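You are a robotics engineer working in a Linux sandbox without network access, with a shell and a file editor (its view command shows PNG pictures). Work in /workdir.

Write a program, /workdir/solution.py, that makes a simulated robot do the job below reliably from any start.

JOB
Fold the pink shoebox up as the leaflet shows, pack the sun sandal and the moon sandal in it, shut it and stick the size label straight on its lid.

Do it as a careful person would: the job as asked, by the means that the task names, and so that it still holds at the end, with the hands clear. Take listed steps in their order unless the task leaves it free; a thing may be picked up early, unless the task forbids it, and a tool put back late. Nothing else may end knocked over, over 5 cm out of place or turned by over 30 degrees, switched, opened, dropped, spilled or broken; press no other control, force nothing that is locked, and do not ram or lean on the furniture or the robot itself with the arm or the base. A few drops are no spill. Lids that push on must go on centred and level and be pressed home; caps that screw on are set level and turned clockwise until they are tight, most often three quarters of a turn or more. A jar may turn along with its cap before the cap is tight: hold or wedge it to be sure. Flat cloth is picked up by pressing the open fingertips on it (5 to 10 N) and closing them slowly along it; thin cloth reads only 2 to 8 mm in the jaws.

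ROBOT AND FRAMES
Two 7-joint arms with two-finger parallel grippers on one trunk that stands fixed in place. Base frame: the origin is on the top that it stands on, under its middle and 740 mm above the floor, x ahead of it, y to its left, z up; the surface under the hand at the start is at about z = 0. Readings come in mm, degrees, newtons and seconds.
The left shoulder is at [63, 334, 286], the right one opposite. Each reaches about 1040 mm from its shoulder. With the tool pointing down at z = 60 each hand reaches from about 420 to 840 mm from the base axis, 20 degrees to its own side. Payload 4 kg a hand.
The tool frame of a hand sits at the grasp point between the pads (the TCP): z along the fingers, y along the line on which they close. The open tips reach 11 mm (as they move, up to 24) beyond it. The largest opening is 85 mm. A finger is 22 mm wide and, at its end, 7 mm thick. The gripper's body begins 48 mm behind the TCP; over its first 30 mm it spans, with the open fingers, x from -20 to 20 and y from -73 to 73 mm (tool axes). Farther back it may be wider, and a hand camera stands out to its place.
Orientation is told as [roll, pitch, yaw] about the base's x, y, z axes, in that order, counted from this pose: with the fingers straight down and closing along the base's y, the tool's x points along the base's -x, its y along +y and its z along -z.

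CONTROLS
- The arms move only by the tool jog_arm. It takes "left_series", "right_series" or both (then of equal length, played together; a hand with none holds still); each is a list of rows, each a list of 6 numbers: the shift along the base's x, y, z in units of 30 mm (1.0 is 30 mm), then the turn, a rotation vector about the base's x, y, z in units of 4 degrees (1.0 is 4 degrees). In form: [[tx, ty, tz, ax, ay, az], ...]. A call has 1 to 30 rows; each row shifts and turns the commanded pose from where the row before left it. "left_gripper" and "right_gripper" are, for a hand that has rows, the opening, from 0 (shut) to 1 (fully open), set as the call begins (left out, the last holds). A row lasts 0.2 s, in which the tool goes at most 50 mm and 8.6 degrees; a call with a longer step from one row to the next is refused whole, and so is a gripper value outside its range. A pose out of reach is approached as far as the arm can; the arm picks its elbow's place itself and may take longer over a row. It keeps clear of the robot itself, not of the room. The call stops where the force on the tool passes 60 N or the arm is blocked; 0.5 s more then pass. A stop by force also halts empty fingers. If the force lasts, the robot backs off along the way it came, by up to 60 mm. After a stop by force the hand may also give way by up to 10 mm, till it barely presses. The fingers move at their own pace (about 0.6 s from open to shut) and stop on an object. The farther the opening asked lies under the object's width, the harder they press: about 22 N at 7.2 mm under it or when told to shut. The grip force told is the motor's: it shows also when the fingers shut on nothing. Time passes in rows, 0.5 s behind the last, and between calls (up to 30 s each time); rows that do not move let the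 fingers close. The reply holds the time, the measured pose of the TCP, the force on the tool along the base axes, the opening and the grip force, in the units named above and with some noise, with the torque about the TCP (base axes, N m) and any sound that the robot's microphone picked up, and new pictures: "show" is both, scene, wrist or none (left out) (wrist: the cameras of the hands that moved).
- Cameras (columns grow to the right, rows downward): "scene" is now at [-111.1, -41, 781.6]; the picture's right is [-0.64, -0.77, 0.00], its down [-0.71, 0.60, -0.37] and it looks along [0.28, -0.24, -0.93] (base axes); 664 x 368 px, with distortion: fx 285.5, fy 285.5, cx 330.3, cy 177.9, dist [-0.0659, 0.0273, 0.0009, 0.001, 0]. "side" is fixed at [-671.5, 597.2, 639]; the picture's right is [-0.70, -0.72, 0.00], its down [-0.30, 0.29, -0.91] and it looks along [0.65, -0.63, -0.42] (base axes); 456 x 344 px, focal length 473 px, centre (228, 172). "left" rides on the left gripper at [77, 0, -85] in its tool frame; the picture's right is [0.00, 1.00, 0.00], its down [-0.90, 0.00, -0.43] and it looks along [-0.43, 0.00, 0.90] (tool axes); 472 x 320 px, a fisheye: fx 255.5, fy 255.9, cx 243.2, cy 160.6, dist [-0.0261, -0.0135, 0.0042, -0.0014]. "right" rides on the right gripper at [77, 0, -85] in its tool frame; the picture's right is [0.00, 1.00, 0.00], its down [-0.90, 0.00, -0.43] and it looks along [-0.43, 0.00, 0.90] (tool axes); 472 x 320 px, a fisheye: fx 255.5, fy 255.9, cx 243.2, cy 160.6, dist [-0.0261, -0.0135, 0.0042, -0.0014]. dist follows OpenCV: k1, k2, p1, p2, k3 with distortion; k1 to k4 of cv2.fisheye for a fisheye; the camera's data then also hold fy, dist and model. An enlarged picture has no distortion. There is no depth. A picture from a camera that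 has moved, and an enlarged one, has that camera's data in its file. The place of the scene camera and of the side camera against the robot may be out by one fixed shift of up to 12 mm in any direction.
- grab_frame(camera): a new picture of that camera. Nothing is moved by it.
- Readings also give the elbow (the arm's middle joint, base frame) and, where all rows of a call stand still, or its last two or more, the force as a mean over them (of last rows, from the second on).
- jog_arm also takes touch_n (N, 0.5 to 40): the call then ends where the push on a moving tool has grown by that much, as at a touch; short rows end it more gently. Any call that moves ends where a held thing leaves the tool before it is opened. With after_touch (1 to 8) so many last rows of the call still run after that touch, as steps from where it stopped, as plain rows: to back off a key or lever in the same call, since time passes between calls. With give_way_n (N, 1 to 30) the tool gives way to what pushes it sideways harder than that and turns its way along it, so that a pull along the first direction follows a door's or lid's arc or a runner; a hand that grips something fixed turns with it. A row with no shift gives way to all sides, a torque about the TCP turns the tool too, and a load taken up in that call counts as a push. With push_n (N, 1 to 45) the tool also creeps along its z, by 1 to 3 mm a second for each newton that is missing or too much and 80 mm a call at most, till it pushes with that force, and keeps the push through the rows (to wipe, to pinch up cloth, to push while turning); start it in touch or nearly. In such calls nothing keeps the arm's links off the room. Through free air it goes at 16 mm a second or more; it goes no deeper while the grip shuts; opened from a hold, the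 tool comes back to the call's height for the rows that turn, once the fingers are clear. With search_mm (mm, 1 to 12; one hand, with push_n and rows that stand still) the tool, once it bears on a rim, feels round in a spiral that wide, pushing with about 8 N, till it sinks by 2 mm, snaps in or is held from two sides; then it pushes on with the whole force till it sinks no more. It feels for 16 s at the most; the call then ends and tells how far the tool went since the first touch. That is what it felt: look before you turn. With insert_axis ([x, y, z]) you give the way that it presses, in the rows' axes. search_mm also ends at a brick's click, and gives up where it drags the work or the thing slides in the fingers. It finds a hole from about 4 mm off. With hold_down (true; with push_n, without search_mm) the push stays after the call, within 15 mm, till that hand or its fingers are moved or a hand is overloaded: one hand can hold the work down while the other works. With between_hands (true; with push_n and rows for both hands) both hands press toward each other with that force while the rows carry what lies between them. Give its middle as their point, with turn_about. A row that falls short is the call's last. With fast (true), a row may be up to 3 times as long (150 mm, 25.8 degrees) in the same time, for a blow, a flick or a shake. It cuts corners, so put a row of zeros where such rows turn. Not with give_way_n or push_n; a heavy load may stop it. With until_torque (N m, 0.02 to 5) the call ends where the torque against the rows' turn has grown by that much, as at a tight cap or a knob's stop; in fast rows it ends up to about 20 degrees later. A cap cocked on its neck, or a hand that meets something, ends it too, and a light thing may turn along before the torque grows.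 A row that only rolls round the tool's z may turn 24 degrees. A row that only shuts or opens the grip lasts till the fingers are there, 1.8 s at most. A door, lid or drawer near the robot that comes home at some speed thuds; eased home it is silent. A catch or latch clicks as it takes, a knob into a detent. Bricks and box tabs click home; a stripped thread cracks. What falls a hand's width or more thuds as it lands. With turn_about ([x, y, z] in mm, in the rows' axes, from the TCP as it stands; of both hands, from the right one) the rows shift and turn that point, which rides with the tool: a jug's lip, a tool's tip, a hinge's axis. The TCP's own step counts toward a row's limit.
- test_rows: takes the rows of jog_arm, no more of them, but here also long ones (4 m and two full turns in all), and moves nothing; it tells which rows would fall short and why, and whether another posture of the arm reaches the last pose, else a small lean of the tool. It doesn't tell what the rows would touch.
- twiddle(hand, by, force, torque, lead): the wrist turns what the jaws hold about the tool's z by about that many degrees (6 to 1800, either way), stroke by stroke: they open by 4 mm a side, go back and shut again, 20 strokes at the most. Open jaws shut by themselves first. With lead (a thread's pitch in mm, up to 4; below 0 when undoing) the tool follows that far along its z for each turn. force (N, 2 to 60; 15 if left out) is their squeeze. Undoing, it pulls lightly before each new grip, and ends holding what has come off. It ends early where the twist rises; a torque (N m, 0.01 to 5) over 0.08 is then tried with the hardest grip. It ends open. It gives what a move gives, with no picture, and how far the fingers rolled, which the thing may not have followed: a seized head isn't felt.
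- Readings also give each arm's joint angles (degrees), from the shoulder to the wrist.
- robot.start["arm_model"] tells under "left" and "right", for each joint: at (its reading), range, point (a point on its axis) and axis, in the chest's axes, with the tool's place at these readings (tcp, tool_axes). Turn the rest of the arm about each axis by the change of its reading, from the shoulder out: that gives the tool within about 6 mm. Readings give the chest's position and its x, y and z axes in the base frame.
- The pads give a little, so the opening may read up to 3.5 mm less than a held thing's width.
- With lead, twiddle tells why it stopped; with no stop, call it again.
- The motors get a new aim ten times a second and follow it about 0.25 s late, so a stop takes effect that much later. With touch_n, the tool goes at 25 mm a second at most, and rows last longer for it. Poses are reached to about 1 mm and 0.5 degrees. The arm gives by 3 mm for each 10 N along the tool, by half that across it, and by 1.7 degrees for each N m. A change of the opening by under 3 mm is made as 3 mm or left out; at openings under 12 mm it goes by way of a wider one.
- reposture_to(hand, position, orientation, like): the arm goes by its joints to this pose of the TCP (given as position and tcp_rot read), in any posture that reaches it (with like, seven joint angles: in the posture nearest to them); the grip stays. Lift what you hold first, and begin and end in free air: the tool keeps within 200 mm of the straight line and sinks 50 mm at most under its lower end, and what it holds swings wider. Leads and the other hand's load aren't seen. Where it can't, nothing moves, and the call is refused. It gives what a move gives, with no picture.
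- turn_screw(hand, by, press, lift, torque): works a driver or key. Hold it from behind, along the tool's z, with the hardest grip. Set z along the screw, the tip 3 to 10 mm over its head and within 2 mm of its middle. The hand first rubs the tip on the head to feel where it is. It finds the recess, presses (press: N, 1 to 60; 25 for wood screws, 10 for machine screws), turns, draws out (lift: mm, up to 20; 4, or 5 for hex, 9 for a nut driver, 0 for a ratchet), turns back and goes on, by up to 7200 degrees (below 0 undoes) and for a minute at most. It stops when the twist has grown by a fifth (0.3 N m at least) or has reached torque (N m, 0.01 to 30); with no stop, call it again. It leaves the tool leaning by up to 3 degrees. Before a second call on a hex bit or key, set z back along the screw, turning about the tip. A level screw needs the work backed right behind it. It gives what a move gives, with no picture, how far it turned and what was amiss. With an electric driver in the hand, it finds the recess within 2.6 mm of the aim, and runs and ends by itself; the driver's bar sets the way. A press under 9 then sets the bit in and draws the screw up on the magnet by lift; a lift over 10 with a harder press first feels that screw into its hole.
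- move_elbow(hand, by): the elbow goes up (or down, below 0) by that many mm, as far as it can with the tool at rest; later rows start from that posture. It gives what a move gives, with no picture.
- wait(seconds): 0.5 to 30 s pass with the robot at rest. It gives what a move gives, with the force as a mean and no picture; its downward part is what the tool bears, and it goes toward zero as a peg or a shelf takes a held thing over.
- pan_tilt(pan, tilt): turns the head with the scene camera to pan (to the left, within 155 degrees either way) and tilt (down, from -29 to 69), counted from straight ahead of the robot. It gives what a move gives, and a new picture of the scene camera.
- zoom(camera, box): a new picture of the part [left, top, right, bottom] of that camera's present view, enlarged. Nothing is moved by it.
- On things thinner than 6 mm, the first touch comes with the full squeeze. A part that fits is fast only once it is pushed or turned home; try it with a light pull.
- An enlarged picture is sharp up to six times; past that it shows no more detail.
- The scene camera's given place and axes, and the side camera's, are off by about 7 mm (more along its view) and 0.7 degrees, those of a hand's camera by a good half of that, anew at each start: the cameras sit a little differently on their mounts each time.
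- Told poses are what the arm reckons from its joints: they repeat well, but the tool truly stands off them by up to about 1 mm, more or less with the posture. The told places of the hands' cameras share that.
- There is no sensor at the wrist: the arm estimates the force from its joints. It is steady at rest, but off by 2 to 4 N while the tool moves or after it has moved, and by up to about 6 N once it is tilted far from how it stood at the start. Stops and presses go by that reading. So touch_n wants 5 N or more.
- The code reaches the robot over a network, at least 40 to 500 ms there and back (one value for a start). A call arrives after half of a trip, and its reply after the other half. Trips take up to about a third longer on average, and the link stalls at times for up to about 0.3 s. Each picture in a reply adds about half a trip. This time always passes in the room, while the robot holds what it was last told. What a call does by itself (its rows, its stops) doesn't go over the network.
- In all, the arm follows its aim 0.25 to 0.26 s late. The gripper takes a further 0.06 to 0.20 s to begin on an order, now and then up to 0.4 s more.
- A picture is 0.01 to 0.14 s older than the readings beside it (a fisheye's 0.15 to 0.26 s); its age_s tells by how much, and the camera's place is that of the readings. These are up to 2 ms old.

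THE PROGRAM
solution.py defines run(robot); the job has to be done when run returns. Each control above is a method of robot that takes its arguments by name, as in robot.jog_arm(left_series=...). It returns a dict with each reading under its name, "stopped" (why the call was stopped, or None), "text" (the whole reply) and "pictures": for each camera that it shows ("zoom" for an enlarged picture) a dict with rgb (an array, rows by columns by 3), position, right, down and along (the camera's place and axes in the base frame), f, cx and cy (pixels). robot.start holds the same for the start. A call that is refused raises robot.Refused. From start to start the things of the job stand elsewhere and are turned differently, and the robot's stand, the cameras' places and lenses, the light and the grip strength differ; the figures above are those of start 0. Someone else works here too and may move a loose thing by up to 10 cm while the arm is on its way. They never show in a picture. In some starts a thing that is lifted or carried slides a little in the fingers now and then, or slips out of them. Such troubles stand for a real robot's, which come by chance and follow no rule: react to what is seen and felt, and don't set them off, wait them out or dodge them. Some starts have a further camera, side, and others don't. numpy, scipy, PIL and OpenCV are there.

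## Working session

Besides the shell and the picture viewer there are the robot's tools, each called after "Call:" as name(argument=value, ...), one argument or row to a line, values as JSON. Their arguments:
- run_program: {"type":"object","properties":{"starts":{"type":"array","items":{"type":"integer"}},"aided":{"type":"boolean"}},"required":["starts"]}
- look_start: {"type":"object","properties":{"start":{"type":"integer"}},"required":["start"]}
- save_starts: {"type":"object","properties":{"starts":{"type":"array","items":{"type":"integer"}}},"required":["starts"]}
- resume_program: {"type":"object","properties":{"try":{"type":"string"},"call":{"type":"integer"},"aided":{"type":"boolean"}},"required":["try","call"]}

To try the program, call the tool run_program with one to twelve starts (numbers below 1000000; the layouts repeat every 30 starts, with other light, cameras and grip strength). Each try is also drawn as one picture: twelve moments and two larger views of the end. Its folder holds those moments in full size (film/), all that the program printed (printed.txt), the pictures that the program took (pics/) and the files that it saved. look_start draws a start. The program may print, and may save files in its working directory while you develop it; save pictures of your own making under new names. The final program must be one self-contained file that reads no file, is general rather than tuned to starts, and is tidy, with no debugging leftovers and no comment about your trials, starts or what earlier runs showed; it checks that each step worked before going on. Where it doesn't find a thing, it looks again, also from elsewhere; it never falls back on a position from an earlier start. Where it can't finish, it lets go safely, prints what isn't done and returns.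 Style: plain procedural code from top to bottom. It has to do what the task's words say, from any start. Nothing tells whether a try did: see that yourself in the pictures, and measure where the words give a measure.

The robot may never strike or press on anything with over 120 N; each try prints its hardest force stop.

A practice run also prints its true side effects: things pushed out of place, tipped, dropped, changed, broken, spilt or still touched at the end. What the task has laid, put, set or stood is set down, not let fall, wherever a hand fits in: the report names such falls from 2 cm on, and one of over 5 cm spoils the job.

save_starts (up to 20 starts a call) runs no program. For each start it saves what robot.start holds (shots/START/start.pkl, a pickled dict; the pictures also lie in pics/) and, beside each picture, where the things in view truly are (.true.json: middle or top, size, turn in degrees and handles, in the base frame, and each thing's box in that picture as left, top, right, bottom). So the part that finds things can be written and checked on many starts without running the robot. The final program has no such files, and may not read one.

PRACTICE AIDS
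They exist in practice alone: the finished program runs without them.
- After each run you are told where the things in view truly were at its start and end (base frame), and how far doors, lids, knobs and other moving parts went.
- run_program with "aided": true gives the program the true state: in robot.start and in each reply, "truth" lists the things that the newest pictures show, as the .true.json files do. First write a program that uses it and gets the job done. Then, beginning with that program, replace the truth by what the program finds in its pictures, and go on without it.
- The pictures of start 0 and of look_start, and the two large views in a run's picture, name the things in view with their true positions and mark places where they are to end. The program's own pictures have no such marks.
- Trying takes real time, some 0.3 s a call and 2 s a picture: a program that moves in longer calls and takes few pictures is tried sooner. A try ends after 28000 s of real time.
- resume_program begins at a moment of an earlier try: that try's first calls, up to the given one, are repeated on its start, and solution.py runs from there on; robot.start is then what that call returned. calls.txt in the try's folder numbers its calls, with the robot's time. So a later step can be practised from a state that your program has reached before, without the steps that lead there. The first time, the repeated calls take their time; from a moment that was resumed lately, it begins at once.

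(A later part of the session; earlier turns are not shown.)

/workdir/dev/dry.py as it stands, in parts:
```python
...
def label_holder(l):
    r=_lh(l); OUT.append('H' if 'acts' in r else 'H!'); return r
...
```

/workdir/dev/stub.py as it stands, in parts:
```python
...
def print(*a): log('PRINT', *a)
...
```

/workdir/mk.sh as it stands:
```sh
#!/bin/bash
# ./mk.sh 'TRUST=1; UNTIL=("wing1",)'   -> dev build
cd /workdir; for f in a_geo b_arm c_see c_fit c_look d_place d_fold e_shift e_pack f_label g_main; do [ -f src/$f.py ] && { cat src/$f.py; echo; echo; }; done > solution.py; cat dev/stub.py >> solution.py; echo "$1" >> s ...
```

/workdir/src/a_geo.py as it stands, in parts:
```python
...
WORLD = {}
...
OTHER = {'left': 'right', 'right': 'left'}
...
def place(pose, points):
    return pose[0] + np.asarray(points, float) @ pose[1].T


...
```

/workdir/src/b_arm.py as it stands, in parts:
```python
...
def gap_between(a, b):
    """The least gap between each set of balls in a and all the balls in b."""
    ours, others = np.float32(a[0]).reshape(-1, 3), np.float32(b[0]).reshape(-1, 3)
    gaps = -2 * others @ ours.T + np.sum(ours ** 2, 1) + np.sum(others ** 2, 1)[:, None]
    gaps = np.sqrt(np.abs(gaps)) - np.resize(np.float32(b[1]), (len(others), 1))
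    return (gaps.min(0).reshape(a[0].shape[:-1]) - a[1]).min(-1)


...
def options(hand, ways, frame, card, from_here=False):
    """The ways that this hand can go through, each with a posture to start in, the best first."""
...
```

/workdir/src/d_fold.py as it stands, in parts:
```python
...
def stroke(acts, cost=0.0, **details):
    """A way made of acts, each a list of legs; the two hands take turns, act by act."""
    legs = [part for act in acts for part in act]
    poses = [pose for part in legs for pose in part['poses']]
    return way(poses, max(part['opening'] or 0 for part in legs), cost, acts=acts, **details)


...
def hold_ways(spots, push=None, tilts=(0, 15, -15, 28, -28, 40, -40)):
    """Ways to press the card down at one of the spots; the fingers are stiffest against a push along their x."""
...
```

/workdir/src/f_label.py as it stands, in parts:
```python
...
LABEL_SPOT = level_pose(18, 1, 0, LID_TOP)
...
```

```bash
cd /workdir && cat src/d_fold.py
```

```text
# ---------------------------------------------------------------- strokes on the box

def leg(poses, step=25.0, opening=None, rest=0.0, bear=None, then=None, limit=None):
    """A part of a stroke: poses to go through, mm a row, the opening set at its start, seconds held at its end."""
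    return {'poses': poses, 'step': step, 'opening': opening, 'rest': rest, 'bear': bear, 'then': then, 'limit': limit}


def stroke(acts, cost=0.0, **details):
    """A way made of acts, each a list of legs; the two hands take turns, act by act."""
    legs = [part for act in acts for part in act]
    poses = [pose for part in legs for pose in part['poses']]
    return way(poses, max(part['opening'] or 0 for part in legs), cost, acts=acts, **details)


def sprung(angle):
    """The angle that a crease springs back to after it has been held at this one."""
    return angle * (0.4 + 0.00145 * abs(angle))


def standing_on(point, axes):
    """The pose in which the shut fingertips just touch a level surface at a point."""
    return tip_at(point + Z * (np.abs(axes[2, :2]) @ (11, 6.5)), axes)


def hold_ways(spots, push=None, tilts=(0, 15, -15, 28, -28, 40, -40)):
    """Ways to press the card down at one of the spots; the fingers are stiffest against a push along their x."""
    ways, stances = [], [*itertools.product(range(0, 360, 30), tilts, [0]),
                         *itertools.product(range(0, 360, 90), tilts[:3], (15, -15, 28, -28))]
    for (rank, spot), (spin, tilt, lean) in itertools.product(enumerate(spots), stances):
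        axes = turn(Z, spin) @ turn(Y, tilt) @ turn(X, lean) @ DOWN
        pose = standing_on(vec(*spot, CARD)[:3], axes)
        askew = 0 if push is None else abs(axes[:, 1] @ push)
        acts = [[leg([backed(pose, 90), shifted(pose, 3 * Z)], opening=0, then=hold_down)],
                [leg([], then=partial(let_up, by=35)), leg([shifted(pose, 28 * Z), backed(shifted(pose, 28 * Z), 75)])]]
        ways.append(stroke(acts, 3 * rank + abs(tilt) / 8 + abs(lean) / 3 + 12 * askew, touch=len(spot) > 2, tag=(spot, spin, tilt, lean)))
    return ways


def press_down(hand, force, **options):
    for _ in range(4):
        still = {f'{hand}_series': [[0] * 6] * 8}
        if not note(WORLD['robot'].jog_arm(**still, push_n=force, insert_axis=[0, 0, -1], **options))['stopped']:
            break
    WORLD['aim'][hand] = tool_pose(hand)


def let_up(hand, by):
    """Rise after a press, by more than the arm has given under it."""
    move(hand, [shifted(WORLD['aim'][hand], by * Z)], 10)
    WORLD['aim'][hand] = tool_pose(hand)


def press_once(hand, force, opening=None):
    press_down(hand, force)
    if opening:
        set_opening(hand, opening)
    let_up(hand, 12 + 0.7 * force)


def set_tabs(out, hand):
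    """Press on the wall's top with the palm, each time a little elsewhere, until the tabs click into their slots."""
    clicks, pose = WORLD['clicks'], WORLD['aim'][hand]
    for outward in (1.5, 3, 0, 4.5):
        move(hand, [shifted(pose, WORLD['box'][1] @ out * outward)], 8)
        set_opening(hand, 7.5)
        pause(0.5)
        press_once(hand, 42, 13)
        if WORLD['clicks'] > clicks:
            break


def hold_down(hand):
    press_down(hand, 18, hold_down=True)


def jammed(hand):
    """Whether the pinched card has refused to go along with the hand."""
    return np.linalg.norm(tool_pose(hand)[0] - WORLD['aim'][hand][0]) > 5 or reading(hand, 'opening') > 4.5


def bear_on(hand, toward, idle):
    """Push on until the fingers bear firmly on the card's edge. Returns how much farther that took them."""
    extra = np.zeros(3)
    while np.linalg.norm(extra) < 9:
        lack = 11 - (idle - reading(hand, 'contact_force')) @ toward
        if lack < 1:
            break
        step = min(4.0, 0.7 * lack + 0.5) * toward
        move(hand, [shifted(WORLD['aim'][hand], step)], 5)
        extra += step
    return extra


def run_legs(hand, legs, frame):
    """Go through some legs that are given in a frame. Returns whether the hand got to their end."""
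    extra = np.zeros(3)
    for part in legs:
        idle = reading(hand, 'contact_force')
        poses = [shifted(compose(frame, pose), extra * np.clip(2 - k / 4, 0, 1)) for k, pose in enumerate(part['poses'])]
        if move(hand, poses, part['step'], part['opening'], **({'touch_n': part['limit']} if part['limit'] else {})):
            return False
        extra = np.zeros(3) if part['bear'] is None else bear_on(hand, WORLD['box'][1] @ part['bear'], idle)
        if part['rest']:
            pause(part['rest'])
        if part['then'] and part['then'](hand):
            return False
    return True


def draw_back(hand):
    """Let go of the card and take the hand off it."""
    WORLD['aim'][hand] = tool_pose(hand)
    set_opening(hand, max(25.0, float(reading(hand, 'opening'))))
    move(hand, [shifted(backed(tool_pose(hand), 80), 15 * Z)], 10)


def play(work, holder):
    """Let the two hands take turns at their acts; if one is stopped, both let go."""
    for held, worked in itertools.zip_longest(holder.get('acts', []), work['acts'], fillvalue=[]):
        if not (run_legs(holder['hand'], held, WORLD['box']) and run_legs(work['hand'], worked, WORLD['box'])):
            for w in (work, holder):
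                if 'acts' in w:
                    draw_back(w['hand'])
            break
    WORLD['aim'] = {hand: tool_pose(hand) for hand in HANDS}


def perform(task, found):
    """Get ready, look again, do the task if the box is still as it was, and look at what came of it."""
    work, holder = get_ready(found)
    if look_at_box() > 15 or next_task() != task:
        return
    job = job_for(task)
    for w, ways in ((work, job['ways']), (holder, job['holds'])):
        if ways:
            w['acts'] = ways[w['number']]['acts']
    play(work, holder)
    look_at_box(job['after'], 8)


def line_up(ways, helps=None):
    """Bring a laden hand to the start of one of some ways on the box, and anew if the box is then seen elsewhere."""
    for _ in range(3):
        helped = pairings(ways, helps, WORLD['box'], [])[:3] if helps else []
        work, _ = get_ready(helped + pairings(ways, None, WORLD['box'], []))
        if look_at_box() < 15:
            return work
    raise RuntimeError('the box does not stay in its place')


def job_for(task):
    return {**task[0](*task[1:]), 'task': task, 'folds': dict(WORLD['folds'])}


def job_of(ways, holds, after, touched=(), passing=()):
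    """A piece of work: its ways, the ways to hold the box for it, and the card that each hand has to avoid.
    It is barred where the box keeps the hands from a thing that they need for it."""
    swept = box_solids() + [solid for folds in passing for solid in box_solids(folds, set(PANELS) - set(touched))]
    for number, w in [*enumerate(ways), *enumerate(holds or [])]:
        w['number'] = number
    return {'do': perform, 'ways': ways, 'holds': holds, 'after': after, 'card': box_solids(but=touched), 'swept': swept,
            'spread': box_points([{}, after, *passing]), 'barred': False}


def pusher(push, spin, tilt=0.0, lean=0.0):
    """Axes for shut fingers that push along a level direction with their narrow side, tips ahead by tilt."""
    across = np.cross(Z, push)
    return turn(push, lean) @ tool_axes(sin(tilt) * push - cos(tilt) * Z, spin * across)


def edge_at(point, axes, push):
    """The pose that puts the lowest spot of the fingertips' leading edge at a point."""
    return tip_at(point + Z * 6.5 * abs(axes[2, 1]), axes, x=11 * np.sign(axes[:, 0] @ push))


def arc_point(hinge, out, radius, angle):
    return hinge + radius * (cos(angle) * out + sin(angle) * Z)


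def pry_legs(hinge, out, axes, length, angle, seconds, overhang=0.0):
    """Bear on a flat flap's edge, take it up to an angle, hold it there and ease it back."""
    def at(points):
        return [edge_at(point, axes, -out) for point in points]

    start = hinge + (length + 12) * out
    arc = [arc_point(hinge, out, length - np.interp(a, (0, 30, 90), (6, 8, 16)), a) - Z for a in np.r_[0:angle:10, angle]]
    back = [arc_point(hinge, out, length - 14, a) for a in np.linspace(angle, sprung(angle) - 12, 4)[1:]]
    away = back[-1] + 22 * out
    return [leg(at([start + overhang * out + 85 * Z, start + overhang * out + 7 * Z, start + 7 * Z]), opening=0), leg(at([start - Z, arc[0]]), 5, bear=-out),
            leg(at(arc[1:]), 6, rest=seconds), leg(at(back + [away, away + (85 - away[2]) * Z]), 15)]


def pry_ways(hinges, out, turns):
    ways = []
    for hinge, spin, lean in itertools.product(hinges, (1, -1), (0, 12, -12, 25, -25)):
        axes = pusher(-out, spin, lean=lean)
        legs = [part for ahead, *arc in turns for part in pry_legs(hinge + ahead * out, out, axes, *arc)]
        ways.append(stroke([legs], abs(lean), tag=(spin, lean)))
    return ways


def pinch_on(name, folds, spot, out, spin, lean=0.0):
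    """The pose, in the box's frame, in which the fingertips pinch a panel at a spot of the flat blank."""
    axes = turn(Z, lean) @ tool_axes(-out, spin * Z)
    return compose(panel_poses({**WORLD['folds'], **folds})[name], tip_at(vec(*spot, CARD / 2), axes))


LID = ('lid', 'tuck', ('wing', 1), ('wing', -1))


def front_wall_job(angle=163):
    ways = pry_ways([vec(u, -WALL_V, 0) for u in (35, -35)], -Y, [(0, 67.6, angle, 8)])
    moving = ('front', ('front ear', 1), ('front ear', -1))
    return job_of(ways, hold_ways([(0, 35), (0, 20)], Y), {'front': sprung(angle) - 8, moving[1]: -28, moving[2]: -28}, moving, [{'front': angle}])


def tuck_lift_job(angle=142):
    ways = pry_ways([vec(0, TUCK_V, 0)], Y, [(0, TUCK_END - TUCK_V, angle, 2)])
    return job_of(ways, hold_ways([(0, 150), (0, 170)], Y), {'tuck': sprung(angle)}, ['tuck'], [{'tuck': angle}])


def back_wall_job(angle=143):
    """Lead the lid by its tuck flap: start the wall's crease, bend the lid back into a tent, and push the wall over."""
    ways, start, spot = [], WORLD['folds']['tuck'], (0, TUCK_V + 14)
    for spin, lean, low, high in itertools.product((1, -1), (0, 15, -15, 30, -30), (48, 58), (85, 73)):
        def at(path):
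            return [pinch_on('tuck', {'back': back, 'lid': slope - back, 'tuck': stand - slope}, spot, Y, spin, lean)
                    for back, slope, stand in path]

        grip = [pinch_on('tuck', {}, spot, Y, spin, lean)]
        lowered = [(max(a, 15), a, low + 0.7 * max(0, a - 30)) for a in (65, 50, 38, 26, 15, 6, -3)]
        end = at([(120, 45, high), (sprung(angle) - 10, 32, 85)])
        legs = [leg([backed(grip[0], 90)] + grip, opening=34), leg(grip, opening=0),
                leg(at([(a, a, start + (88 - start) * a / 82) for a in (20, 32, 44, 56, 69, 82)]), 15, rest=3),
                leg(at(lowered + [(30, -11, low), (48, -19, low)]), 12, then=jammed),
                leg(at([(65, -10, 70), (90, 15, 80), (120, 40, high), (angle, 52, high)]), 10, rest=5),
                leg(end, 12), leg(end[-1:], opening=45), leg([backed(end[-1], 85)])]
        ways.append(stroke([legs], (abs(lean) + low - 48 + 85 - high) / 2, tag=(spin, lean, low, high)))
    moving = LID + ('back', ('back ear', 1), ('back ear', -1))
    after = {'back': sprung(angle) - 19, 'lid': -50, 'tuck': 42}
    return job_of(ways, hold_ways([(0, -15), (0, -21), (0, -10)], Y, (0, 8, -8, 15, -15)), after, moving, [{'back': angle, 'lid': 52 - angle, 'tuck': 30}])


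def ear_job(wall, side, angle=148):
    name, end = (wall + ' ear', side), 1 if wall == 'back' else -1
    ways, start = [], WORLD['folds'][name]
    for spin, lean in itertools.product((1, -1), (0, 15, -15, 30, -30)):
        def at(angles):
            return [pinch_on(name, {name: a, wall: 88}, (side * 120, end * 104), end * Y, spin, lean) for a in angles]

        grip = shifted(*at([start]), 56 * end * (cos(WORLD['folds'][wall]) - cos(88)) * Y)
        back = at(np.linspace(angle, sprung(angle), 4)[1:])
        legs = [leg([backed(grip, 60), grip], opening=30), leg([grip], opening=0),
                leg(at(np.r_[start:angle:15, angle]), 12, rest=3), leg(back, 12),
                leg(back[-1:], opening=30), leg([backed(back[-1], 60)])]
        ways.append(stroke([legs], abs(lean) / 2, tag=(spin, lean)))
    return job_of(ways, hold_ways([(-side * 45, 0), (-side * 125, 0)]), {name: sprung(angle)}, [name], [{name: angle}])


def side_of(side):
    return [(name, side) for name in ('outer', 'rim', 'inner')]


def squared_by(side):
    """The folds that a finished side holds at a right angle."""
    return side_of(side) + ['front', 'back', ('front ear', side), ('back ear', side)]


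def side_crease_job(side):
    """Start the creases of a side: first the two at the wall's top, then the one at its foot."""
    roll = INNER_U - SIDE_U
    ways = pry_ways([vec(side * SIDE_U, 0, 0)], side * X, [(roll, INNER_END - SIDE_U - roll, 130, 1.5), (0, roll + 1, 86, 2, 45)])
    return job_of(ways, hold_ways([(-side * 38, 0), (-side * 22, 0)], X), dict(zip(side_of(side), (45, 0, 58))), side_of(side),
                  [dict(zip(side_of(side), (90, 0, 58)))])


def ear_holds(side):
    """Ways to hold the box by a back ear so that the back wall stands upright."""
    name, ways = ('back ear', side), []
    for spin, lean in itertools.product((1, -1), (0, 15, -15, 30, -30)):
        grip, held = (pinch_on(name, folds, (side * 116, 100), Y, spin, lean) for folds in ({}, {'back': 91}))
        ways.append(stroke([[leg([backed(grip, 60), grip], opening=30), leg([grip], opening=0), leg([held], 8)],
                            [leg([held], opening=30), leg([backed(held, 60)])]], abs(lean) / 3, tag=(spin, lean)))
    return ways


def side_roll_job(side):
    """One finger stands the outer wall up while the other turns the inner wall down; the palm sets the tabs."""
    ways, out, start = [], side * X, WORLD['folds']['outer', side]
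    for spin, lean, slant, end in itertools.product((1, -1), (0, 12, -12, 24, -24), (42, 36), (1, -1)):
        def at(point, tilt, lean, opening, below=0):
            """The outer finger's pad lies on a point and reaches so far beyond it."""
            axes = tool_axes(-sin(tilt) * out - cos(tilt) * Z, spin * out)
            return tip_at(point + below * axes[:, 2], axes @ turn(Y, spin * side * lean), opening, y=spin * opening / 2)

        def astride(height, opening):
            return at(hinge + (1 if opening > 8 else 1.4) * out + height * Z, 0, 30 * end, opening)

        hinge = vec(side * SIDE_U, 22 * end, 0)
        arc = [at(arc_point(hinge + gap * out, out, 73.5, a), slant, lean, 30, 10)
               for a, gap in zip(np.linspace(start, 90, 5), (13, 10, 8, 7, 7))]
        upright = [at(hinge + out + height * Z, tilt, lean + (30 * end - lean) * (1 - tilt / slant), 30)
                   for tilt, height in ((30, 64), (20, 62), (10, 60), (0, 58))]
        legs = [leg([backed(arc[0], 70), arc[0]], 12, opening=30), leg(arc + upright + [astride(34, 30)], 8, limit=35),
                leg([astride(30, 13), astride(22, 13), astride(19, 7.5)], 10, opening=13, then=partial(set_tabs, out)),
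                leg([astride(110, 7.5)], 12, opening=30)]
        ways.append(stroke([legs], abs(lean) / 2 + 42 - slant, tag=(spin, lean, slant, end)))
    holds = ear_holds(-side) if WORLD['folds']['outer', -side] < 80 else hold_ways([(-side * 86, 0, 69.7)], X)
    return job_of(ways, holds, dict.fromkeys(squared_by(side), 90), side_of(side), [dict(zip(side_of(side), (90, 0, 90)))])


def tuck_holds(side):
    """Ways to hold the lid, and the box with it, by the tuck flap."""
    ways = []
    for u, spin, lean, bend in itertools.product((45, 15), (1, -1), (0, 15, -15, 30, -30, 45, -45), (0, 15, -15)):
        grip = pinch_on('tuck', {}, (side * u, TUCK_END - 25), Y, spin, lean)
        grip = compose(swung(place(grip, Z * tip_reach(0)), X, bend), grip)
        ways.append(stroke([[leg([backed(grip, 70), grip], opening=45), leg([grip], opening=0)],
                            [leg([grip], opening=45), leg([backed(grip, 70)])]],
                           abs(lean) / 4 + abs(bend) + (45 - u) / 10, tag=(u, spin, lean, bend)))
    return ways


def wing_job(side, angle=162):
    """Hook a finger under a wing and take it over, while the other hand holds the lid."""
    name, out, ways = ('wing', side), side * X, []
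    lid, start = panel_poses(WORLD['folds'])['lid'], WORLD['folds']['wing', side]
    hinge = vec(side * WING_U, 200, CARD / 2)
    for spin, lean, tilt in itertools.product((1, -1), (30, 15, 45, 0), (38, 30)):
        def at(path):
            poses = []
            for radius, a in path:
                axes = pusher(-out, spin, np.interp(a, (60, 160), (tilt, 15))) @ turn(X, -spin * side * lean)
                poses.append(compose(lid, tip_at(arc_point(hinge, out, radius, a), axes, x=11 * np.sign(axes[:, 0] @ -out))))
            return poses

        under = at([(75, start - 20), (51, start - 24)])
        back = at([(48, a) for a in np.linspace(angle, sprung(angle) - 20, 5)[1:]])
        legs = [leg([backed(under[0], 70)] + under, opening=0),
                leg(at([(48, a) for a in np.r_[start - 10:angle:15, angle]]), 8, rest=5),
                leg(back + [backed(back[-1], 60)], 15)]
        ways.append(stroke([legs], abs(lean - 25) / 3 + 38 - tilt, tag=(spin, lean, tilt)))
    return job_of(ways, tuck_holds(-side), {name: sprung(angle) - 6}, [name], [{name: 90}, {name: angle}])


def touching(point, normal, axes, leading):
    """The pose in which shut fingertips rest on a surface, with their edge that faces one way over a point."""
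    corners = np.array([(x, y, 0) for x in (11, -11) for y in (6.5, -6.5)]) @ axes.T
    edge = axes[:, :2] @ ((11, 6.5) * np.clip(4 * leading @ axes[:, :2], -1, 1))
    return tip_at(point - edge - normal * ((corners - edge) @ normal).min(), axes)


def on_back(name, spot, folds, axes, leading, off=0.0):
    """The pose in which the fingertips touch the outer face of a panel."""
    panel = panel_poses({**WORLD['folds'], **folds})[name]
    return touching(place(panel, (*spot, -off)), -panel[1][:, 2], axes, leading)


def raise_lid_job():
    """A finger behind the tuck flap brings the lid up and forward."""
    ways, lid, tuck = [], WORLD['folds']['lid'], WORLD['folds']['tuck']
    for spin, lean, tilt in itertools.product((1, -1), (0, 15, -15, 30, -30), (20, 35)):
        def at(a, off=0.0):
            axes = pusher(-Y, spin, tilt - np.interp(a, (-50, 0), (0, 20)), lean)
            return on_back('tuck', (0, TUCK_V + 35), {'lid': a, 'tuck': tuck + min(20, (a - lid) / 2)}, axes, -Y, off)

        legs = [leg([backed(at(lid, 18), 60), at(lid, 18)], opening=0),
                leg([at(a) for a in np.linspace(lid, 56, 9)], 10, rest=3),
                leg([at(40), at(25), at(12, 8), backed(at(12, 8), 40)], 12)]
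        ways.append(stroke([legs], abs(lean) / 2 + (tilt - 20) / 5, tag=(spin, lean, tilt)))
    return job_of(ways, None, {'lid': 20, 'tuck': tuck}, LID)


def back_stops():
    """Ways to set the open fingers behind the back wall, so that the box cannot slide away."""
    ways = []
    for spin, lean, tilt in itertools.product((1, -1), (0, 20, -20, 40, -40), (10, 25, 45)):
        axes = pusher(-Y, spin, tilt, lean)
        stop = tip_at(vec(0, WALL_V + 1, 54 - 25 * sin(abs(lean))), axes, 50, x=11 * np.sign(axes[:, 0] @ -Y))
        near = shifted(stop, 15 * Y)
        acts = [[leg([backed(near, 80), near], opening=50), leg([stop], 6)], [leg([near, backed(near, 80)])]]
        ways.append(stroke(acts, abs(lean) / 3 + tilt / 8, tag=(spin, lean, tilt)))
    return ways


def tuck_in_job():
    """A finger on the tuck flap's back curls it under the lid and leads it in behind the front wall."""
    ways, lid, tuck = [], WORLD['folds']['lid'], WORLD['folds']['tuck']
    for spin, lean, tilt in itertools.product((1, -1), (0, 20, -20, 40, -40), (15, 30, 45)):
        def at(lid, tuck, off=0.0):
            edge = 1 if lid + tuck > 90 + tilt else -1
            return on_back('tuck', (0, TUCK_V + 33 - 11 * edge), {'lid': lid, 'tuck': tuck},
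                           pusher(Y, spin, tilt, lean), edge * Y, off)

        ahead = min(lid + 24, 68)
        path = [(lid, tuck), (ahead, tuck + 10), (ahead, max(tuck + 12, 72)), (42, 98), (40, 122), (52, 122), (62, 118), (71, 107)]
        legs = [leg([backed(at(lid, tuck, 15), 70), at(lid, tuck, 15)], opening=0)] + [leg([at(*angles)], 6) for angles in path]
        legs += [leg([at(71, 107, 20), backed(at(71, 107, 20), 70)], 10)]
        ways.append(stroke([legs], abs(lean) / 3 + abs(tilt - 20) / 5, tag=(spin, lean, tilt)))
    return job_of(ways, back_stops(), {'lid': 68, 'tuck': 100}, LID)


def press_lid_job():
    ways = []
    for spin, tilt in itertools.product(range(0, 360, 45), (0, 15, -15, 30, -30)):
        arc = [on_back('lid', (0, TUCK_V - 22), {'lid': a}, turn(Z, spin) @ turn(Y, tilt) @ DOWN, 0 * Y)
               for a in np.linspace(min(WORLD['folds']['lid'], 80) - 10, 88, 4)]
        legs = [leg([backed(arc[0], 40), arc[0]], opening=0), leg(arc, 5, then=partial(press_once, force=15)),
                leg([backed(arc[0], 40)], 15)]
        ways.append(stroke([legs], abs(tilt) / 2, tag=(spin, tilt)))
    return job_of(ways, None, {'lid': 90, 'tuck': 90}, LID)
```

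```bash
cd /workdir && cat src/e_shift.py src/e_pack.py; cat dev/dry.py
```

```text
# ---------------------------------------------------------------- moving the box about

PUSH_RADIUS, DRAG_RADIUS, DRAG_FORCE = 80.0, 200.0, 12.0


def handles():
    """Pinches on standing card by which the box can be slid, each with a cost."""
    folds, spots = WORLD['folds'], []
    if folds['front'] > 65 and folds['lid'] < 40:
        spots = [('front', (u, -104), -Y) for u in (35, -35)]
        spots += [(('outer', side), (side * 134, -30), side * X) for side in (1, -1) if folds['outer', side] > 80]
    elif folds['back'] < 10 and folds['tuck'] > 55:
        spots = [('tuck', (u, TUCK_END - 28), Y) for u in (0, 40, -40)]
    return [(pinch_on(name, {}, spot, out, spin, lean), abs(lean) / 3 + abs(spot[0]) / 10)
            for (name, spot, out), spin, lean in itertools.product(spots, (1, -1), (0, 15, -15, 30, -30, 42, -42))]


def beside_lid(grip):
    """Whether the hand keeps off a raised lid on its way into a pinch."""
    balls = hand_balls(40)[FINGER_BALLS:]
    centres = np.array([place(compose(WORLD['box'], backed(grip, by)), balls[:, :3]) for by in (0, 35, 70)])
    return WORLD['folds']['lid'] < 5 or all((distance_to(solid, centres) - balls[:, 3]).min() > 0
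                                            for solid in box_solids(but=set(PANELS) - set(LID)))


def slide_box(path):
    """Take the box by standing card and slide it along a path, or part of it. Returns whether a hand could."""
    for share in (1, 0.6, 0.3):
        spots, ways = along_path(path, share, 16), []
        for number, (grip, cost) in enumerate(handles()):
            poses = [compose(level_pose(*spot), grip) for spot in spots]
            if beside_lid(grip):
                ways.append(way([backed(poses[0], 70)] + poses + [backed(poses[-1], 70)], 40, cost, number=number, tag=share))
        found = pairings(ways, card=[])
        if found:
            work, _ = get_ready(found)
            if look_at_box() < 15 and len(handles()) > work['number']:
                spots += np.linspace(wrap_spots(box_spot() - spots[0]), 0, len(spots))
                poses = [compose(inverse(WORLD['box']), compose(level_pose(*spot), handles()[work['number']][0])) for spot in spots]
                if not run_legs(work['hand'], [leg([backed(poses[0], 70), poses[0]], opening=40), leg(poses[:1], opening=0),
                                               leg(poses, 15), leg(poses[-1:], opening=40), leg([backed(poses[-1], 70)])], WORLD['box']):
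                    draw_back(work['hand'])
                WORLD['box'] = level_pose(*spots[-1])
                look_at_box(doubt=10)
            return True
    return False


def dragged(pad, shifts, middle, radius):
    """The spots that the box goes through when a finger takes a pad of its card along by each of some shifts.
    The wider the radius at which the table's friction acts, the less it turns."""
    tracks = [np.tile(box_spot(), (len(shifts), 1))]
    for _ in range(6):
        axes = about_z(np.radians(tracks[-1][:, 2]))
        arms = axes @ (pad - middle) * (1, 1, 0)
        twists = np.cross(arms, shifts / 6)[:, 2] / (radius ** 2 + np.sum(arms ** 2, 1))
        tracks.append(tracks[-1] + shifts / 6 + (axes - about_z(twists) @ axes) @ pad + np.degrees(twists)[:, None] * Z)
    return np.stack(tracks, 1)


def good_shifts(goal, trials, radius):
    """Of some shifts for each of some pads, those that bring the box nearer to a spot: pad, shift and end, the best first."""
    points, found = box_points([{}]), []
    middle = points.mean(0) * (1, 1, 0)

    def errors(spots):
        return np.hypot(np.linalg.norm(spread_over(spots, middle) - place(level_pose(*goal), middle), axis=1),
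                        7 * wrap(spots[:, 2] - goal[2]))

    usual = crowding(np.array([box_spot(), goal]), points).max()
    for pad, shifts in trials:
        tracks = dragged(pad, shifts, middle, radius)
        crowds = crowding(tracks[:, 1:].reshape(-1, 3), points).reshape(len(shifts), -1)
        left = (errors(tracks[:, -1]) / errors(tracks[:, 0])
                + np.maximum(0, crowds.max(1) - usual) / 3 + crowds[:, -1] / (20 + 20 * usual))
        for best in {np.argmin(left), np.argmin(left + np.linalg.norm(shifts, axis=1) // 120)}:
            found.append((left[best], pad, shifts[best], tracks[best, -1]))
    return [shift[1:] for shift in sorted(found, key=lambda shift: shift[0]) if shift[0] < 0.96]


def push_box(goal):
    """Push on a wall of the finished tray so that it slides and turns toward a spot. Returns whether a hand could."""
    pads = [(vec(u, end * (WALL_V + 1), 30), -end * Y) for u in (-65, 0, 65) for end in (1, -1)]
    pads += [(vec(side * (SIDE_U + 1), v, 30), -side * X) for v in (-40, 0, 40) for side in (1, -1)]
    trials = [(pad, np.array([length * WORLD['box'][1] @ turn(Z, slant) @ inward
                              for slant in range(-24, 25, 8) for length in range(10, 120, 10)])) for pad, inward in pads]
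    for pad, shift, end in good_shifts(goal, trials, PUSH_RADIUS):
        ways, ahead = [], unit(shift)
        for spin, tilt, lean in itertools.product((1, -1), (10, 25), (0, 15, -15)):
            first = edge_at(place(WORLD['box'], pad), pusher(ahead, spin, tilt, lean), ahead)
            before, last, after = (shifted(first, by) for by in (-20 * ahead, shift, shift - 20 * ahead))
            ways.append(stroke([[leg([backed(before, 80), before], opening=0), leg([last], 8), leg([after, backed(after, 80)])]],
                               abs(lean) / 3, tag=(pad, spin, tilt, lean)))
        found = pairings(ways)
        if found:
            work, _ = get_ready(found)
            if look_at_box() < 15 and run_legs(work['hand'], work['acts'][0], ORIGIN):
                WORLD['box'] = level_pose(*end)
                look_at_box(doubt=30)
            return True
    return False


def drag_box(goal):
    """Press shut fingers on card that lies on the table and draw it toward a spot. Returns whether a hand could."""
    poses, random, trials = panel_poses(WORLD['folds']), WORLD['random'], []
    flats = [prism(ORIGIN, PANELS[name][3], -99, 99) for name in PANELS if np.abs(poses[name][0]).max() < 12]
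    pads = vec(*itertools.product((-195, -125, -55, 0, 55, 125, 195), (-95, -25, 25, 95, 170, 215, 280), [CARD]))
    for pad in pads[np.min([distance_to(flat, pads) for flat in flats], 0) < -20]:
        wanted = place(level_pose(*goal), pad) - place(WORLD['box'], pad)
        shifts = random.uniform(0.2, 1.4, (150, 1)) * wanted + random.normal(0, apart(goal, box_spot()) / 3, (150, 3)) * (1, 1, 0)
        trials.append((pad, shifts / np.maximum(1, np.linalg.norm(shifts, axis=1) / random.uniform(120, 300, 150))[:, None]))
    for pad, shift, end in good_shifts(goal, trials, DRAG_RADIUS):
        if distance_to(WORLD['table'], place(WORLD['box'], pad) + (0 * shift, shift)).max() > -40:
            continue
        ways = []
        for spin, tilt, lean in itertools.product((1, -1), (-15, 0, -30, 15), (0, 15, -15, 30, -30)):
            first = standing_on(place(WORLD['box'], pad), pusher(unit(shift), spin, tilt, lean))
            poses = [backed(first, 80), first, shifted(first, shift), backed(shifted(first, shift + 20 * Z), 90)]
            ways.append(way(poses, 0, abs(tilt + 12) / 3 + abs(lean) / 3, touch=False, tag=(pad, spin, tilt, lean)))
        found = pairings(ways)
        if found:
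            work, _ = get_ready(found)
            hand, poses = work['hand'], work['poses']
            if look_at_box() < 15:
                move(hand, [shifted(poses[1], 2 * Z)], opening=0)
                press_down(hand, DRAG_FORCE)
                move(hand, [shifted(WORLD['aim'][hand], shift)], 10, push_n=DRAG_FORCE, insert_axis=[0, 0, -1])
                share = (tool_pose(hand)[0] - poses[1][0]) @ shift / (shift @ shift)
                WORLD['aim'][hand] = tool_pose(hand)
                let_up(hand, 30)
                move(hand, [backed(tool_pose(hand), 90)])
                WORLD['box'] = blend(WORLD['box'], level_pose(*end), share)
                look_at_box(doubt=10 + np.linalg.norm(shift) / 6)
            return True
    return False


def clear_sandals(path, plan, jobs, pairing):
    """Lay aside the sandals that are in the way of the box or of the hands."""
    spreads = [(along_path(path, 1, 20), box_points([{}]))] + [(spot[None], job['spread']) for spot, job in zip(plan, jobs)]
    swept = np.vstack([spread_over(spots, share * points).reshape(-1, 3) for spots, points in spreads for share in (1, 0.6)])
    centres = np.vstack([swept] + [w['balls'][0].reshape(-1, 3) for w in pairing[1:]])
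    radii = np.concatenate([0 * swept[:, 0]] + [np.resize(w['balls'][1], w['balls'][0].size // 3) for w in pairing[1:]])
    low = centres[:, 2] - radii < np.where(radii > 0, 60, 200)
    for name in SANDALS:
        if name in WORLD['solids'] and (distance_to(WORLD['solids'][name], centres) - radii).min() < (12 if WORLD['fuss'] else 40):
            lay_aside(name, (centres[low] * (1, 1, 0), radii[low]))
    WORLD['fuss'] = 30


def settle_box(task, jobs):
    """See to it that the box stands where a task can be done. Returns the pairings for it there."""
    goal = WORLD['plan'].get(task)
    goal = goal if goal is not None and apart(goal, box_spot()) < 40 else None
    for attempt in range(12):
        here = box_spot()
        off = np.inf if goal is None else apart(goal, here)
        if off < 40 + 6 * attempt or (attempt == 0 and WORLD['plan'] and spot_costs(jobs[0], here[None]) < 10):
            together = at_one_spot(jobs) if attempt < 3 else jobs[:1]
            found = pairings_at(here, together) if room_at(here[None], jobs[0]['spread']) > 0 else []
            if found and (attempt or found[0][0] < 65):
                return found
        if goal is None or attempt == 0 or off < 8:
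            plan, pairing = plan_spots(jobs[:8] if WORLD['plan'] else jobs)
            goal, WORLD['plan'] = plan[0], {job['task']: spot for job, spot in zip(jobs, plan)}
            clear_sandals(without(SANDALS, path_to, goal), plan, jobs, pairing)
        if apart(goal, box_spot()) >= 8:
            path = without(SANDALS, path_to, goal)
            if not (slide_box(path) or (push_box if WORLD['folds']['outer', -1] > 80 else drag_box)(path[1])):
                goal = None
    raise RuntimeError('the box does not come to a place where the hands can work on it')
# ---------------------------------------------------------------- the sandals

SANDAL_BALLS = np.array([(x, 0, 14, 25) for x in (-42, -14, 14, 42)], float)


def packed(name):
    u, v, _ = place(inverse(WORLD['box']), WORLD['things'][name][0])
    return WORLD['folds'][name] or WORLD['folds']['outer', -1] > 80 and abs(u) < 95 and abs(v) < 70


def take_ways(leans=(0, 15, -15, 30, -30, 45, -45), rolls=(0,), spots=(0,)):
    """Ways to take a sandal across its waist, in its own frame."""
    ways = []
    for spin, lean, roll, x in itertools.product((0, 180), leans, rolls, spots):
        axes = turn(X, roll) @ turn(Y, lean) @ turn(Z, spin) @ DOWN
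        grip = tip_at(vec(x, 0, 9 + 8 * sin(abs(lean)) + 14 * sin(abs(roll))), axes, 43)
        ways.append(way([backed(grip, 90), grip, shifted(grip, 70 * Z)], 62, abs(lean) / 3 + abs(roll) + abs(x) / 2,
                        grip=grip, upright=abs(lean) < 20 and roll == x == 0, tag=(spin, lean, roll, x)))
    return ways


def takes_of(name, card):
    """The best grips in which a hand can take a sandal from where it lies; odd ones are tried in a tight corner."""
    takes = []
    for ways in (take_ways(), take_ways(spots=(20, -20)) + take_ways(rolls=(12, -12), spots=(0, 20, -20))):
        for hand in HANDS:
            aside, best = [rest['balls'] for rest in rests(OTHER[hand])], {}
            for found in without([name], options, hand, ways, WORLD['things'][name], card):
                if id(found['grip']) not in best and any(gap_between(balls, found['balls']) > 18 for balls in aside):
                    best[id(found['grip'])] = {**found, 'hands': (hand,)}
            takes += best.values()
        if any(take['cost'] < 30 for take in takes):
            break
    return sorted(takes, key=lambda take: take['cost'] - 40 * take['upright'])[:20]


def put_ways(takes, spots, height):
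    """Ways to set a sandal down at one of some spots, each a pose and a cost."""
    return [way([shifted(pose, height * spot[1][:, 2]), pose], 52, cost + take['cost'], take['hands'],
                take=take, spot=spot, tag=take['tag'])
            for take in takes for spot, cost in spots for pose in [compose(spot, take['grip'])]]


def set_down(hand, puts, in_box):
    """Set the held sandal down in one of some ways. Returns where, or None if it was lost on the way."""
    put = line_up(puts) if in_box else get_ready(pairings(puts))[0]
    frame = WORLD['box'] if in_box else ORIGIN
    above, below = (compose(frame, pose) for pose in put['poses'])
    if reading(hand, 'opening') < 32:
        return None
    move(hand, [above, blend(above, below, 0.35)], 15)
    move(hand, [below], 5, touch_n=12)
    if tool_pose(hand)[0][2] > below[0][2] + 28 and reading(hand, 'opening') > 32:
        move(hand, [above], 15)
        raise RuntimeError('something is in the way of the sandal')
    WORLD['load'][hand] = NOTHING
    set_opening(hand, float(reading(hand, 'opening')) + 9)
    move(hand, [above], 10)
    return compose(frame, put['spot'])


def carry(name, found, in_box):
    """Take a sandal and set it down in one of some ways, or else where it was. Returns whether it got there."""
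    take, start = found[0][1]['take'], WORLD['things'][name]
    hand = get_ready(without([name], pairings, [take], None, start))[0]['hand']
    set_opening(hand, 85)
    if not glance(name, hand) or strayed(WORLD['things'][name], start, SANDAL) > 20:
        return False
    start = WORLD['things'][name]
    above, grip, lifted = (compose(start, pose) for pose in take['poses'])
    if not (move(hand, [above, backed(grip, 35)], 15, 62) or move(hand, [grip], 5, touch_n=15)):
        set_opening(hand, 28)
        pause(0.5)
    if not 34 < reading(hand, 'opening') < 52:
        move(hand, [WORLD['aim'][hand]] * 4 + [above], 15, 62)
        return False
    del WORLD['solids'][name]
    WORLD['load'][hand] = np.c_[place(inverse(take['grip']), SANDAL_BALLS[:, :3]), SANDAL_BALLS[:, 3]]
    move(hand, [lifted], 15)
    try:
        spot = set_down(hand, [put for _, put, _ in found if put['take'] is take], in_box)
    except RuntimeError:
        spot = None
        set_down(hand, put_ways([take], [(start, 0)], 70), False)
    WORLD['load'][hand] = NOTHING
    note_thing(name, spot or start)
    return bool(spot)


def lay_aside(name, busy):
    """Carry a sandal to a free spot on the table, away from some balls."""
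    points, uprights = at_height(SANDAL, 20), take_ways([0])
    for _ in range(4):
        takes, spots = takes_of(name, box_solids()), table_spots(6000)
        gaps = gap_between((spread_over(spots, SANDAL_BALLS[::3, :3]), 25), busy)
        room = room_at(spots, points)
        spots, gaps, room = (values[(gaps > 15) & (room > 20)] for values in (spots, gaps, room))
        costs = rough_costs({'ways': takes, 'holds': None}, spots) + np.maximum(0, 110 - gaps) / 4 + np.maximum(0, 50 - room)
        for hand in HANDS:
            costs += np.minimum(12, rough_costs({'ways': [{**w, 'hands': (hand,)} for w in uprights], 'holds': None}, spots))
        costs += apart(spots * (1, 1, 0), np.array([WORLD['box'][0], WORLD['things'][name][0]])).sum(1) / 25
        _, found = best_of(spots, costs, lambda spot: pairings(put_ways(takes, [(level_pose(*spot, 1), 0)], 70)), 2)
        if not found:
            return
        carry(name, found, False)
        seek(name)
        if gap_between((place(WORLD['things'][name], SANDAL_BALLS[::3, :3]), 25), busy) > 5:
            return


def pack_job(name):
    """The first sandal is set down in the middle, the second on its inner edge in the lane that is left."""
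    bed = (vec(0, 0, 5), np.eye(3)) if name == SANDALS[0] else (vec(0, -23, 11), turn(X, -16))
    beds = [(compose(bed, level_pose(0, 0, yaw)), 0) for yaw in (0, 180)]
    takes = takes_of(name, box_solids())
    uprights = [take for take in takes or takes_of(name, []) if take['upright']]
    return {**job_of(put_ways(uprights, beds, 130), None, {name: 1}, set(PANELS) - set(LID)), 'do': pack, 'barred': not takes}


def pack(task, found):
    """Carry a sandal into the box, or first to where a hand can take it from straight above."""
    name = task[1]
    if not found:
        lay_aside(name, (place(WORLD['box'], box_points([{}])) * (1, 1, 0), 30))
    elif not carry(name, found, True):
        seek(name)
    WORLD['folds'][name] = packed(name)


def nudge_job():
    """The fingers spread between the front wall and the first sandal, which moves it over to the back wall."""
    ways = []
    for spin, tilt in itertools.product((0, 180), (0, 12, -12, 24, -24)):
        shut = tip_at(vec(0, -43, 14 + 11 * sin(abs(tilt))), turn(X, -17) @ turn(Y, tilt) @ turn(Z, spin) @ DOWN)
        legs = [leg([backed(shut, 110), backed(shut, 40)], 15, opening=0), leg([shut], 5, limit=15)]
        legs += [leg([shut], opening=opening) for opening in (20, 34, 45, 20)] + [leg([backed(shut, 110)])]
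        ways.append(stroke([legs], abs(tilt) / 3, tag=(spin, tilt)))
    return {**job_of(ways, None, {'nudged': 1}, set(PANELS) - set(LID)), 'do': nudge}


def nudge(task, found):
    perform(task, found)
    glance(SANDALS[0], found[0][1]['hand'])
# kinematic dry run of the whole flow on a stored layout: python3 dev/dry.py [-v] starts
exec(open('dev/off.py').read())
sys.path.insert(0,'dev'); from fake import Fake
import traceback
V='-v' in sys.argv; OUT=[]
def log(*a):
    if V or '!!!' in str(a[0]): print(*a)
def peek(*a): pass
def st(h): return ''
def look_at_box(expected={},doubt=4): WORLD['folds'].update(expected); return 0
def find(name, *a): return WORLD["things"][name]
def glance(name,hand): return True
def seek(name):
    if not look_over(WORLD['things'][name][0],230): log('!!! no look over',name)
    note_thing(name,WORLD['things'][name])
def hand_picture(h): return None
_chart=chart
def chart(p,*a): return [np.zeros(GRID.shape[:2])] if p[0] is None else _chart(p,*a)
def find_sheet(p,frame): return frame
def close_up(p): return None
def look_round(): pass
def nm(t): return t[0].__name__[:-4]+''.join(str(a)[:2] for a in t[1:])
_settle=settle_box
def settle_box(task,jobs):
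    WORLD['task']=nm(task); f=_settle(task,jobs); OUT.append(f'{f[0][0]:.0f}'); log(nm(task),box_spot().round(),round(f[0][0]),[(w['hand'],w.get('tag')) for w in f[0][1:]],f"t{WORLD['robot'].t:.0f} cpu{time.time()-t0:.0f}"); return f
def wrapf(name,letter):
    g=globals()[name]
    def f(*a):
        r=g(*a); OUT.append(letter+('!' if r is False else '')); log('   ',name,np.array([p for i,p in enumerate(r[0]) if i==0 or (p!=r[0][i-1]).any()]).round().astype(int).tolist() if name=='plan_spots' else WORLD['things'][a[0]][0] if name=='lay_aside' else (r,box_spot().round())); return r
    globals()[name]=f
for a in (('drag_box','D'),('push_box','U'),('lay_aside','P'),('plan_spots','F')): wrapf(*a)
_lh=label_holder
def label_holder(l):
    r=_lh(l); OUT.append('H' if 'acts' in r else 'H!'); return r
_sl=slide_box
def slide_box(p):
    r=_sl(p)
    if r or handles(): OUT.append('S' if r else 'S!'); log('    slide',r,box_spot().round())
    return r
_gr=get_ready
def get_ready(f):
    try: return _gr(f)
    except RuntimeError:
        log('   no route',len(f),[(reading(h,'joint angles').round(), round(float(clearance(h,arm_balls(h,reading(h,'joint angles'),float(reading(h,'opening'))),box_solids(),False)))) for h in HANDS],[(w['hand'],w['joints'].round(),round(float(clearance(w['hand'],arm_balls(w['hand'],w['joints'],float(reading(w['hand'],'opening'))),box_solids(),False)))) for p in f[:1] for w in p[1:]]); raise
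for n in [int(a) for a in sys.argv[1:] if a.isdigit()]:
    T=room_of(n); t0=time.time(); OUT.clear()
    r=Fake(globals(),n); WORLD['label spot']=LABEL_SPOT; WORLD.update(robot=r,peel=None,things={},plan={},fuss=0); WORLD['front first']='-b' not in sys.argv; note(r.start); WORLD['aim']={h:tool_pose(h) for h in HANDS}
    WORLD['folds'].update(dict.fromkeys(SANDALS+('nudged','labelled','rubbed'),0)); note_thing('size label',WORLD['label'])
    for k in SANDALS: note_thing(k,compose(tpose(T[k]),level_pose(0,0,90)))
    try: work(); clear_hands(); e='ok'
    except Exception as x:
        e=f"FAIL {WORLD.get('task')} {x}"
        if V or not isinstance(x,RuntimeError): traceback.print_exc(-4)
    print(n,e,' '.join(OUT),f't{r.t:.0f} cpu{time.time()-t0:.0f}',flush=True)
```

```bash
cd /workdir && grep -h "label_holder" runs/08*/log.txt runs/079*/log.txt; ./mk.sh 'TRUST=2; MOST=5; PATIENCE=2500'; cat > /tmp/lh.py <<'E'
import sys
sys.argv=['x']+sys.argv[1:]
src=open('dev/dry.py').read()
src=src.replace("def label_holder(l):\n","def label_holder(l):\n    lay=l; rel=options(lay['hand'], [stroke(lay['acts'][1:])], WORLD['box'], [], True); print('release',len(rel)); side=lay['peel']['side']; hs=options(OTHER[lay['hand']],hold_ways([place(LABEL_SPOT, (-side * x, y, 0)) for x, y in ((25, 25), (0, 30), (30, 0))]),WORLD['box'],[]); print(len(hs),[sorted([round(float(gap_between(w['balls'],b['balls']).min())) for w in hs])[-8:] for b in rel])\n")
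exec(src)
E
export OPENBLAS_NUM_THREADS=1 OMP_NUM_THREADS=1; (python3 /tmp/lh.py 13 & python3 /tmp/lh.py 1; wait) 2>&1 | cut -c1-250; nproc
```

```text
   label_holder (array([43. , 26. , 68.6]), 270, 0, 0)
   label_holder (array([43. , 26. , 68.6]), 270, -15, 15)
   label_holder (array([-7. , 26. , 68.6]), 0, 0, 0)
   label_holder (array([43. , 26. , 68.6]), 300, 0, 0)
   label_holder (array([43. , 26. , 68.6]), 300, -15, 0)
   label_holder (array([43. , 26. , 68.6]), 300, -28, 0)
   label_holder (array([-7. , 26. , 68.6]), 180, 15, 0)
   label_holder (array([-7. , 26. , 68.6]), 180, 15, 0)
   label_holder (array([43. , 26. , 68.6]), 300, -15, 0)
   label_holder (array([43. , 26. , 68.6]), 300, 0, 0)
   label_holder (array([-7. , 26. , 68.6]), 150, 15, 0)
   label_holder (array([-7. , 26. , 68.6]), 180, 15, 0)
   label_holder (array([43. , 26. , 68.6]), 150, 28, 0)
   label_holder None
release 1
760 [[53, 53, 53, 53, 53, 53, 53, 53]]
1 ok F P D D 51 38 F 66 53 F S 16 55 11 F 55 51 42 47 60 10 34 13 16 F S 15 12 9 9 10 H 13 t907 cpu99
release 0
1859 []
13 ok F P P D D D 31 F S 33 63 60 F S 16 19 11 44 53 F S 34 41 45 17 55 17 19 38 F 38 7 24 17 H! 4 t979 cpu105
1
```

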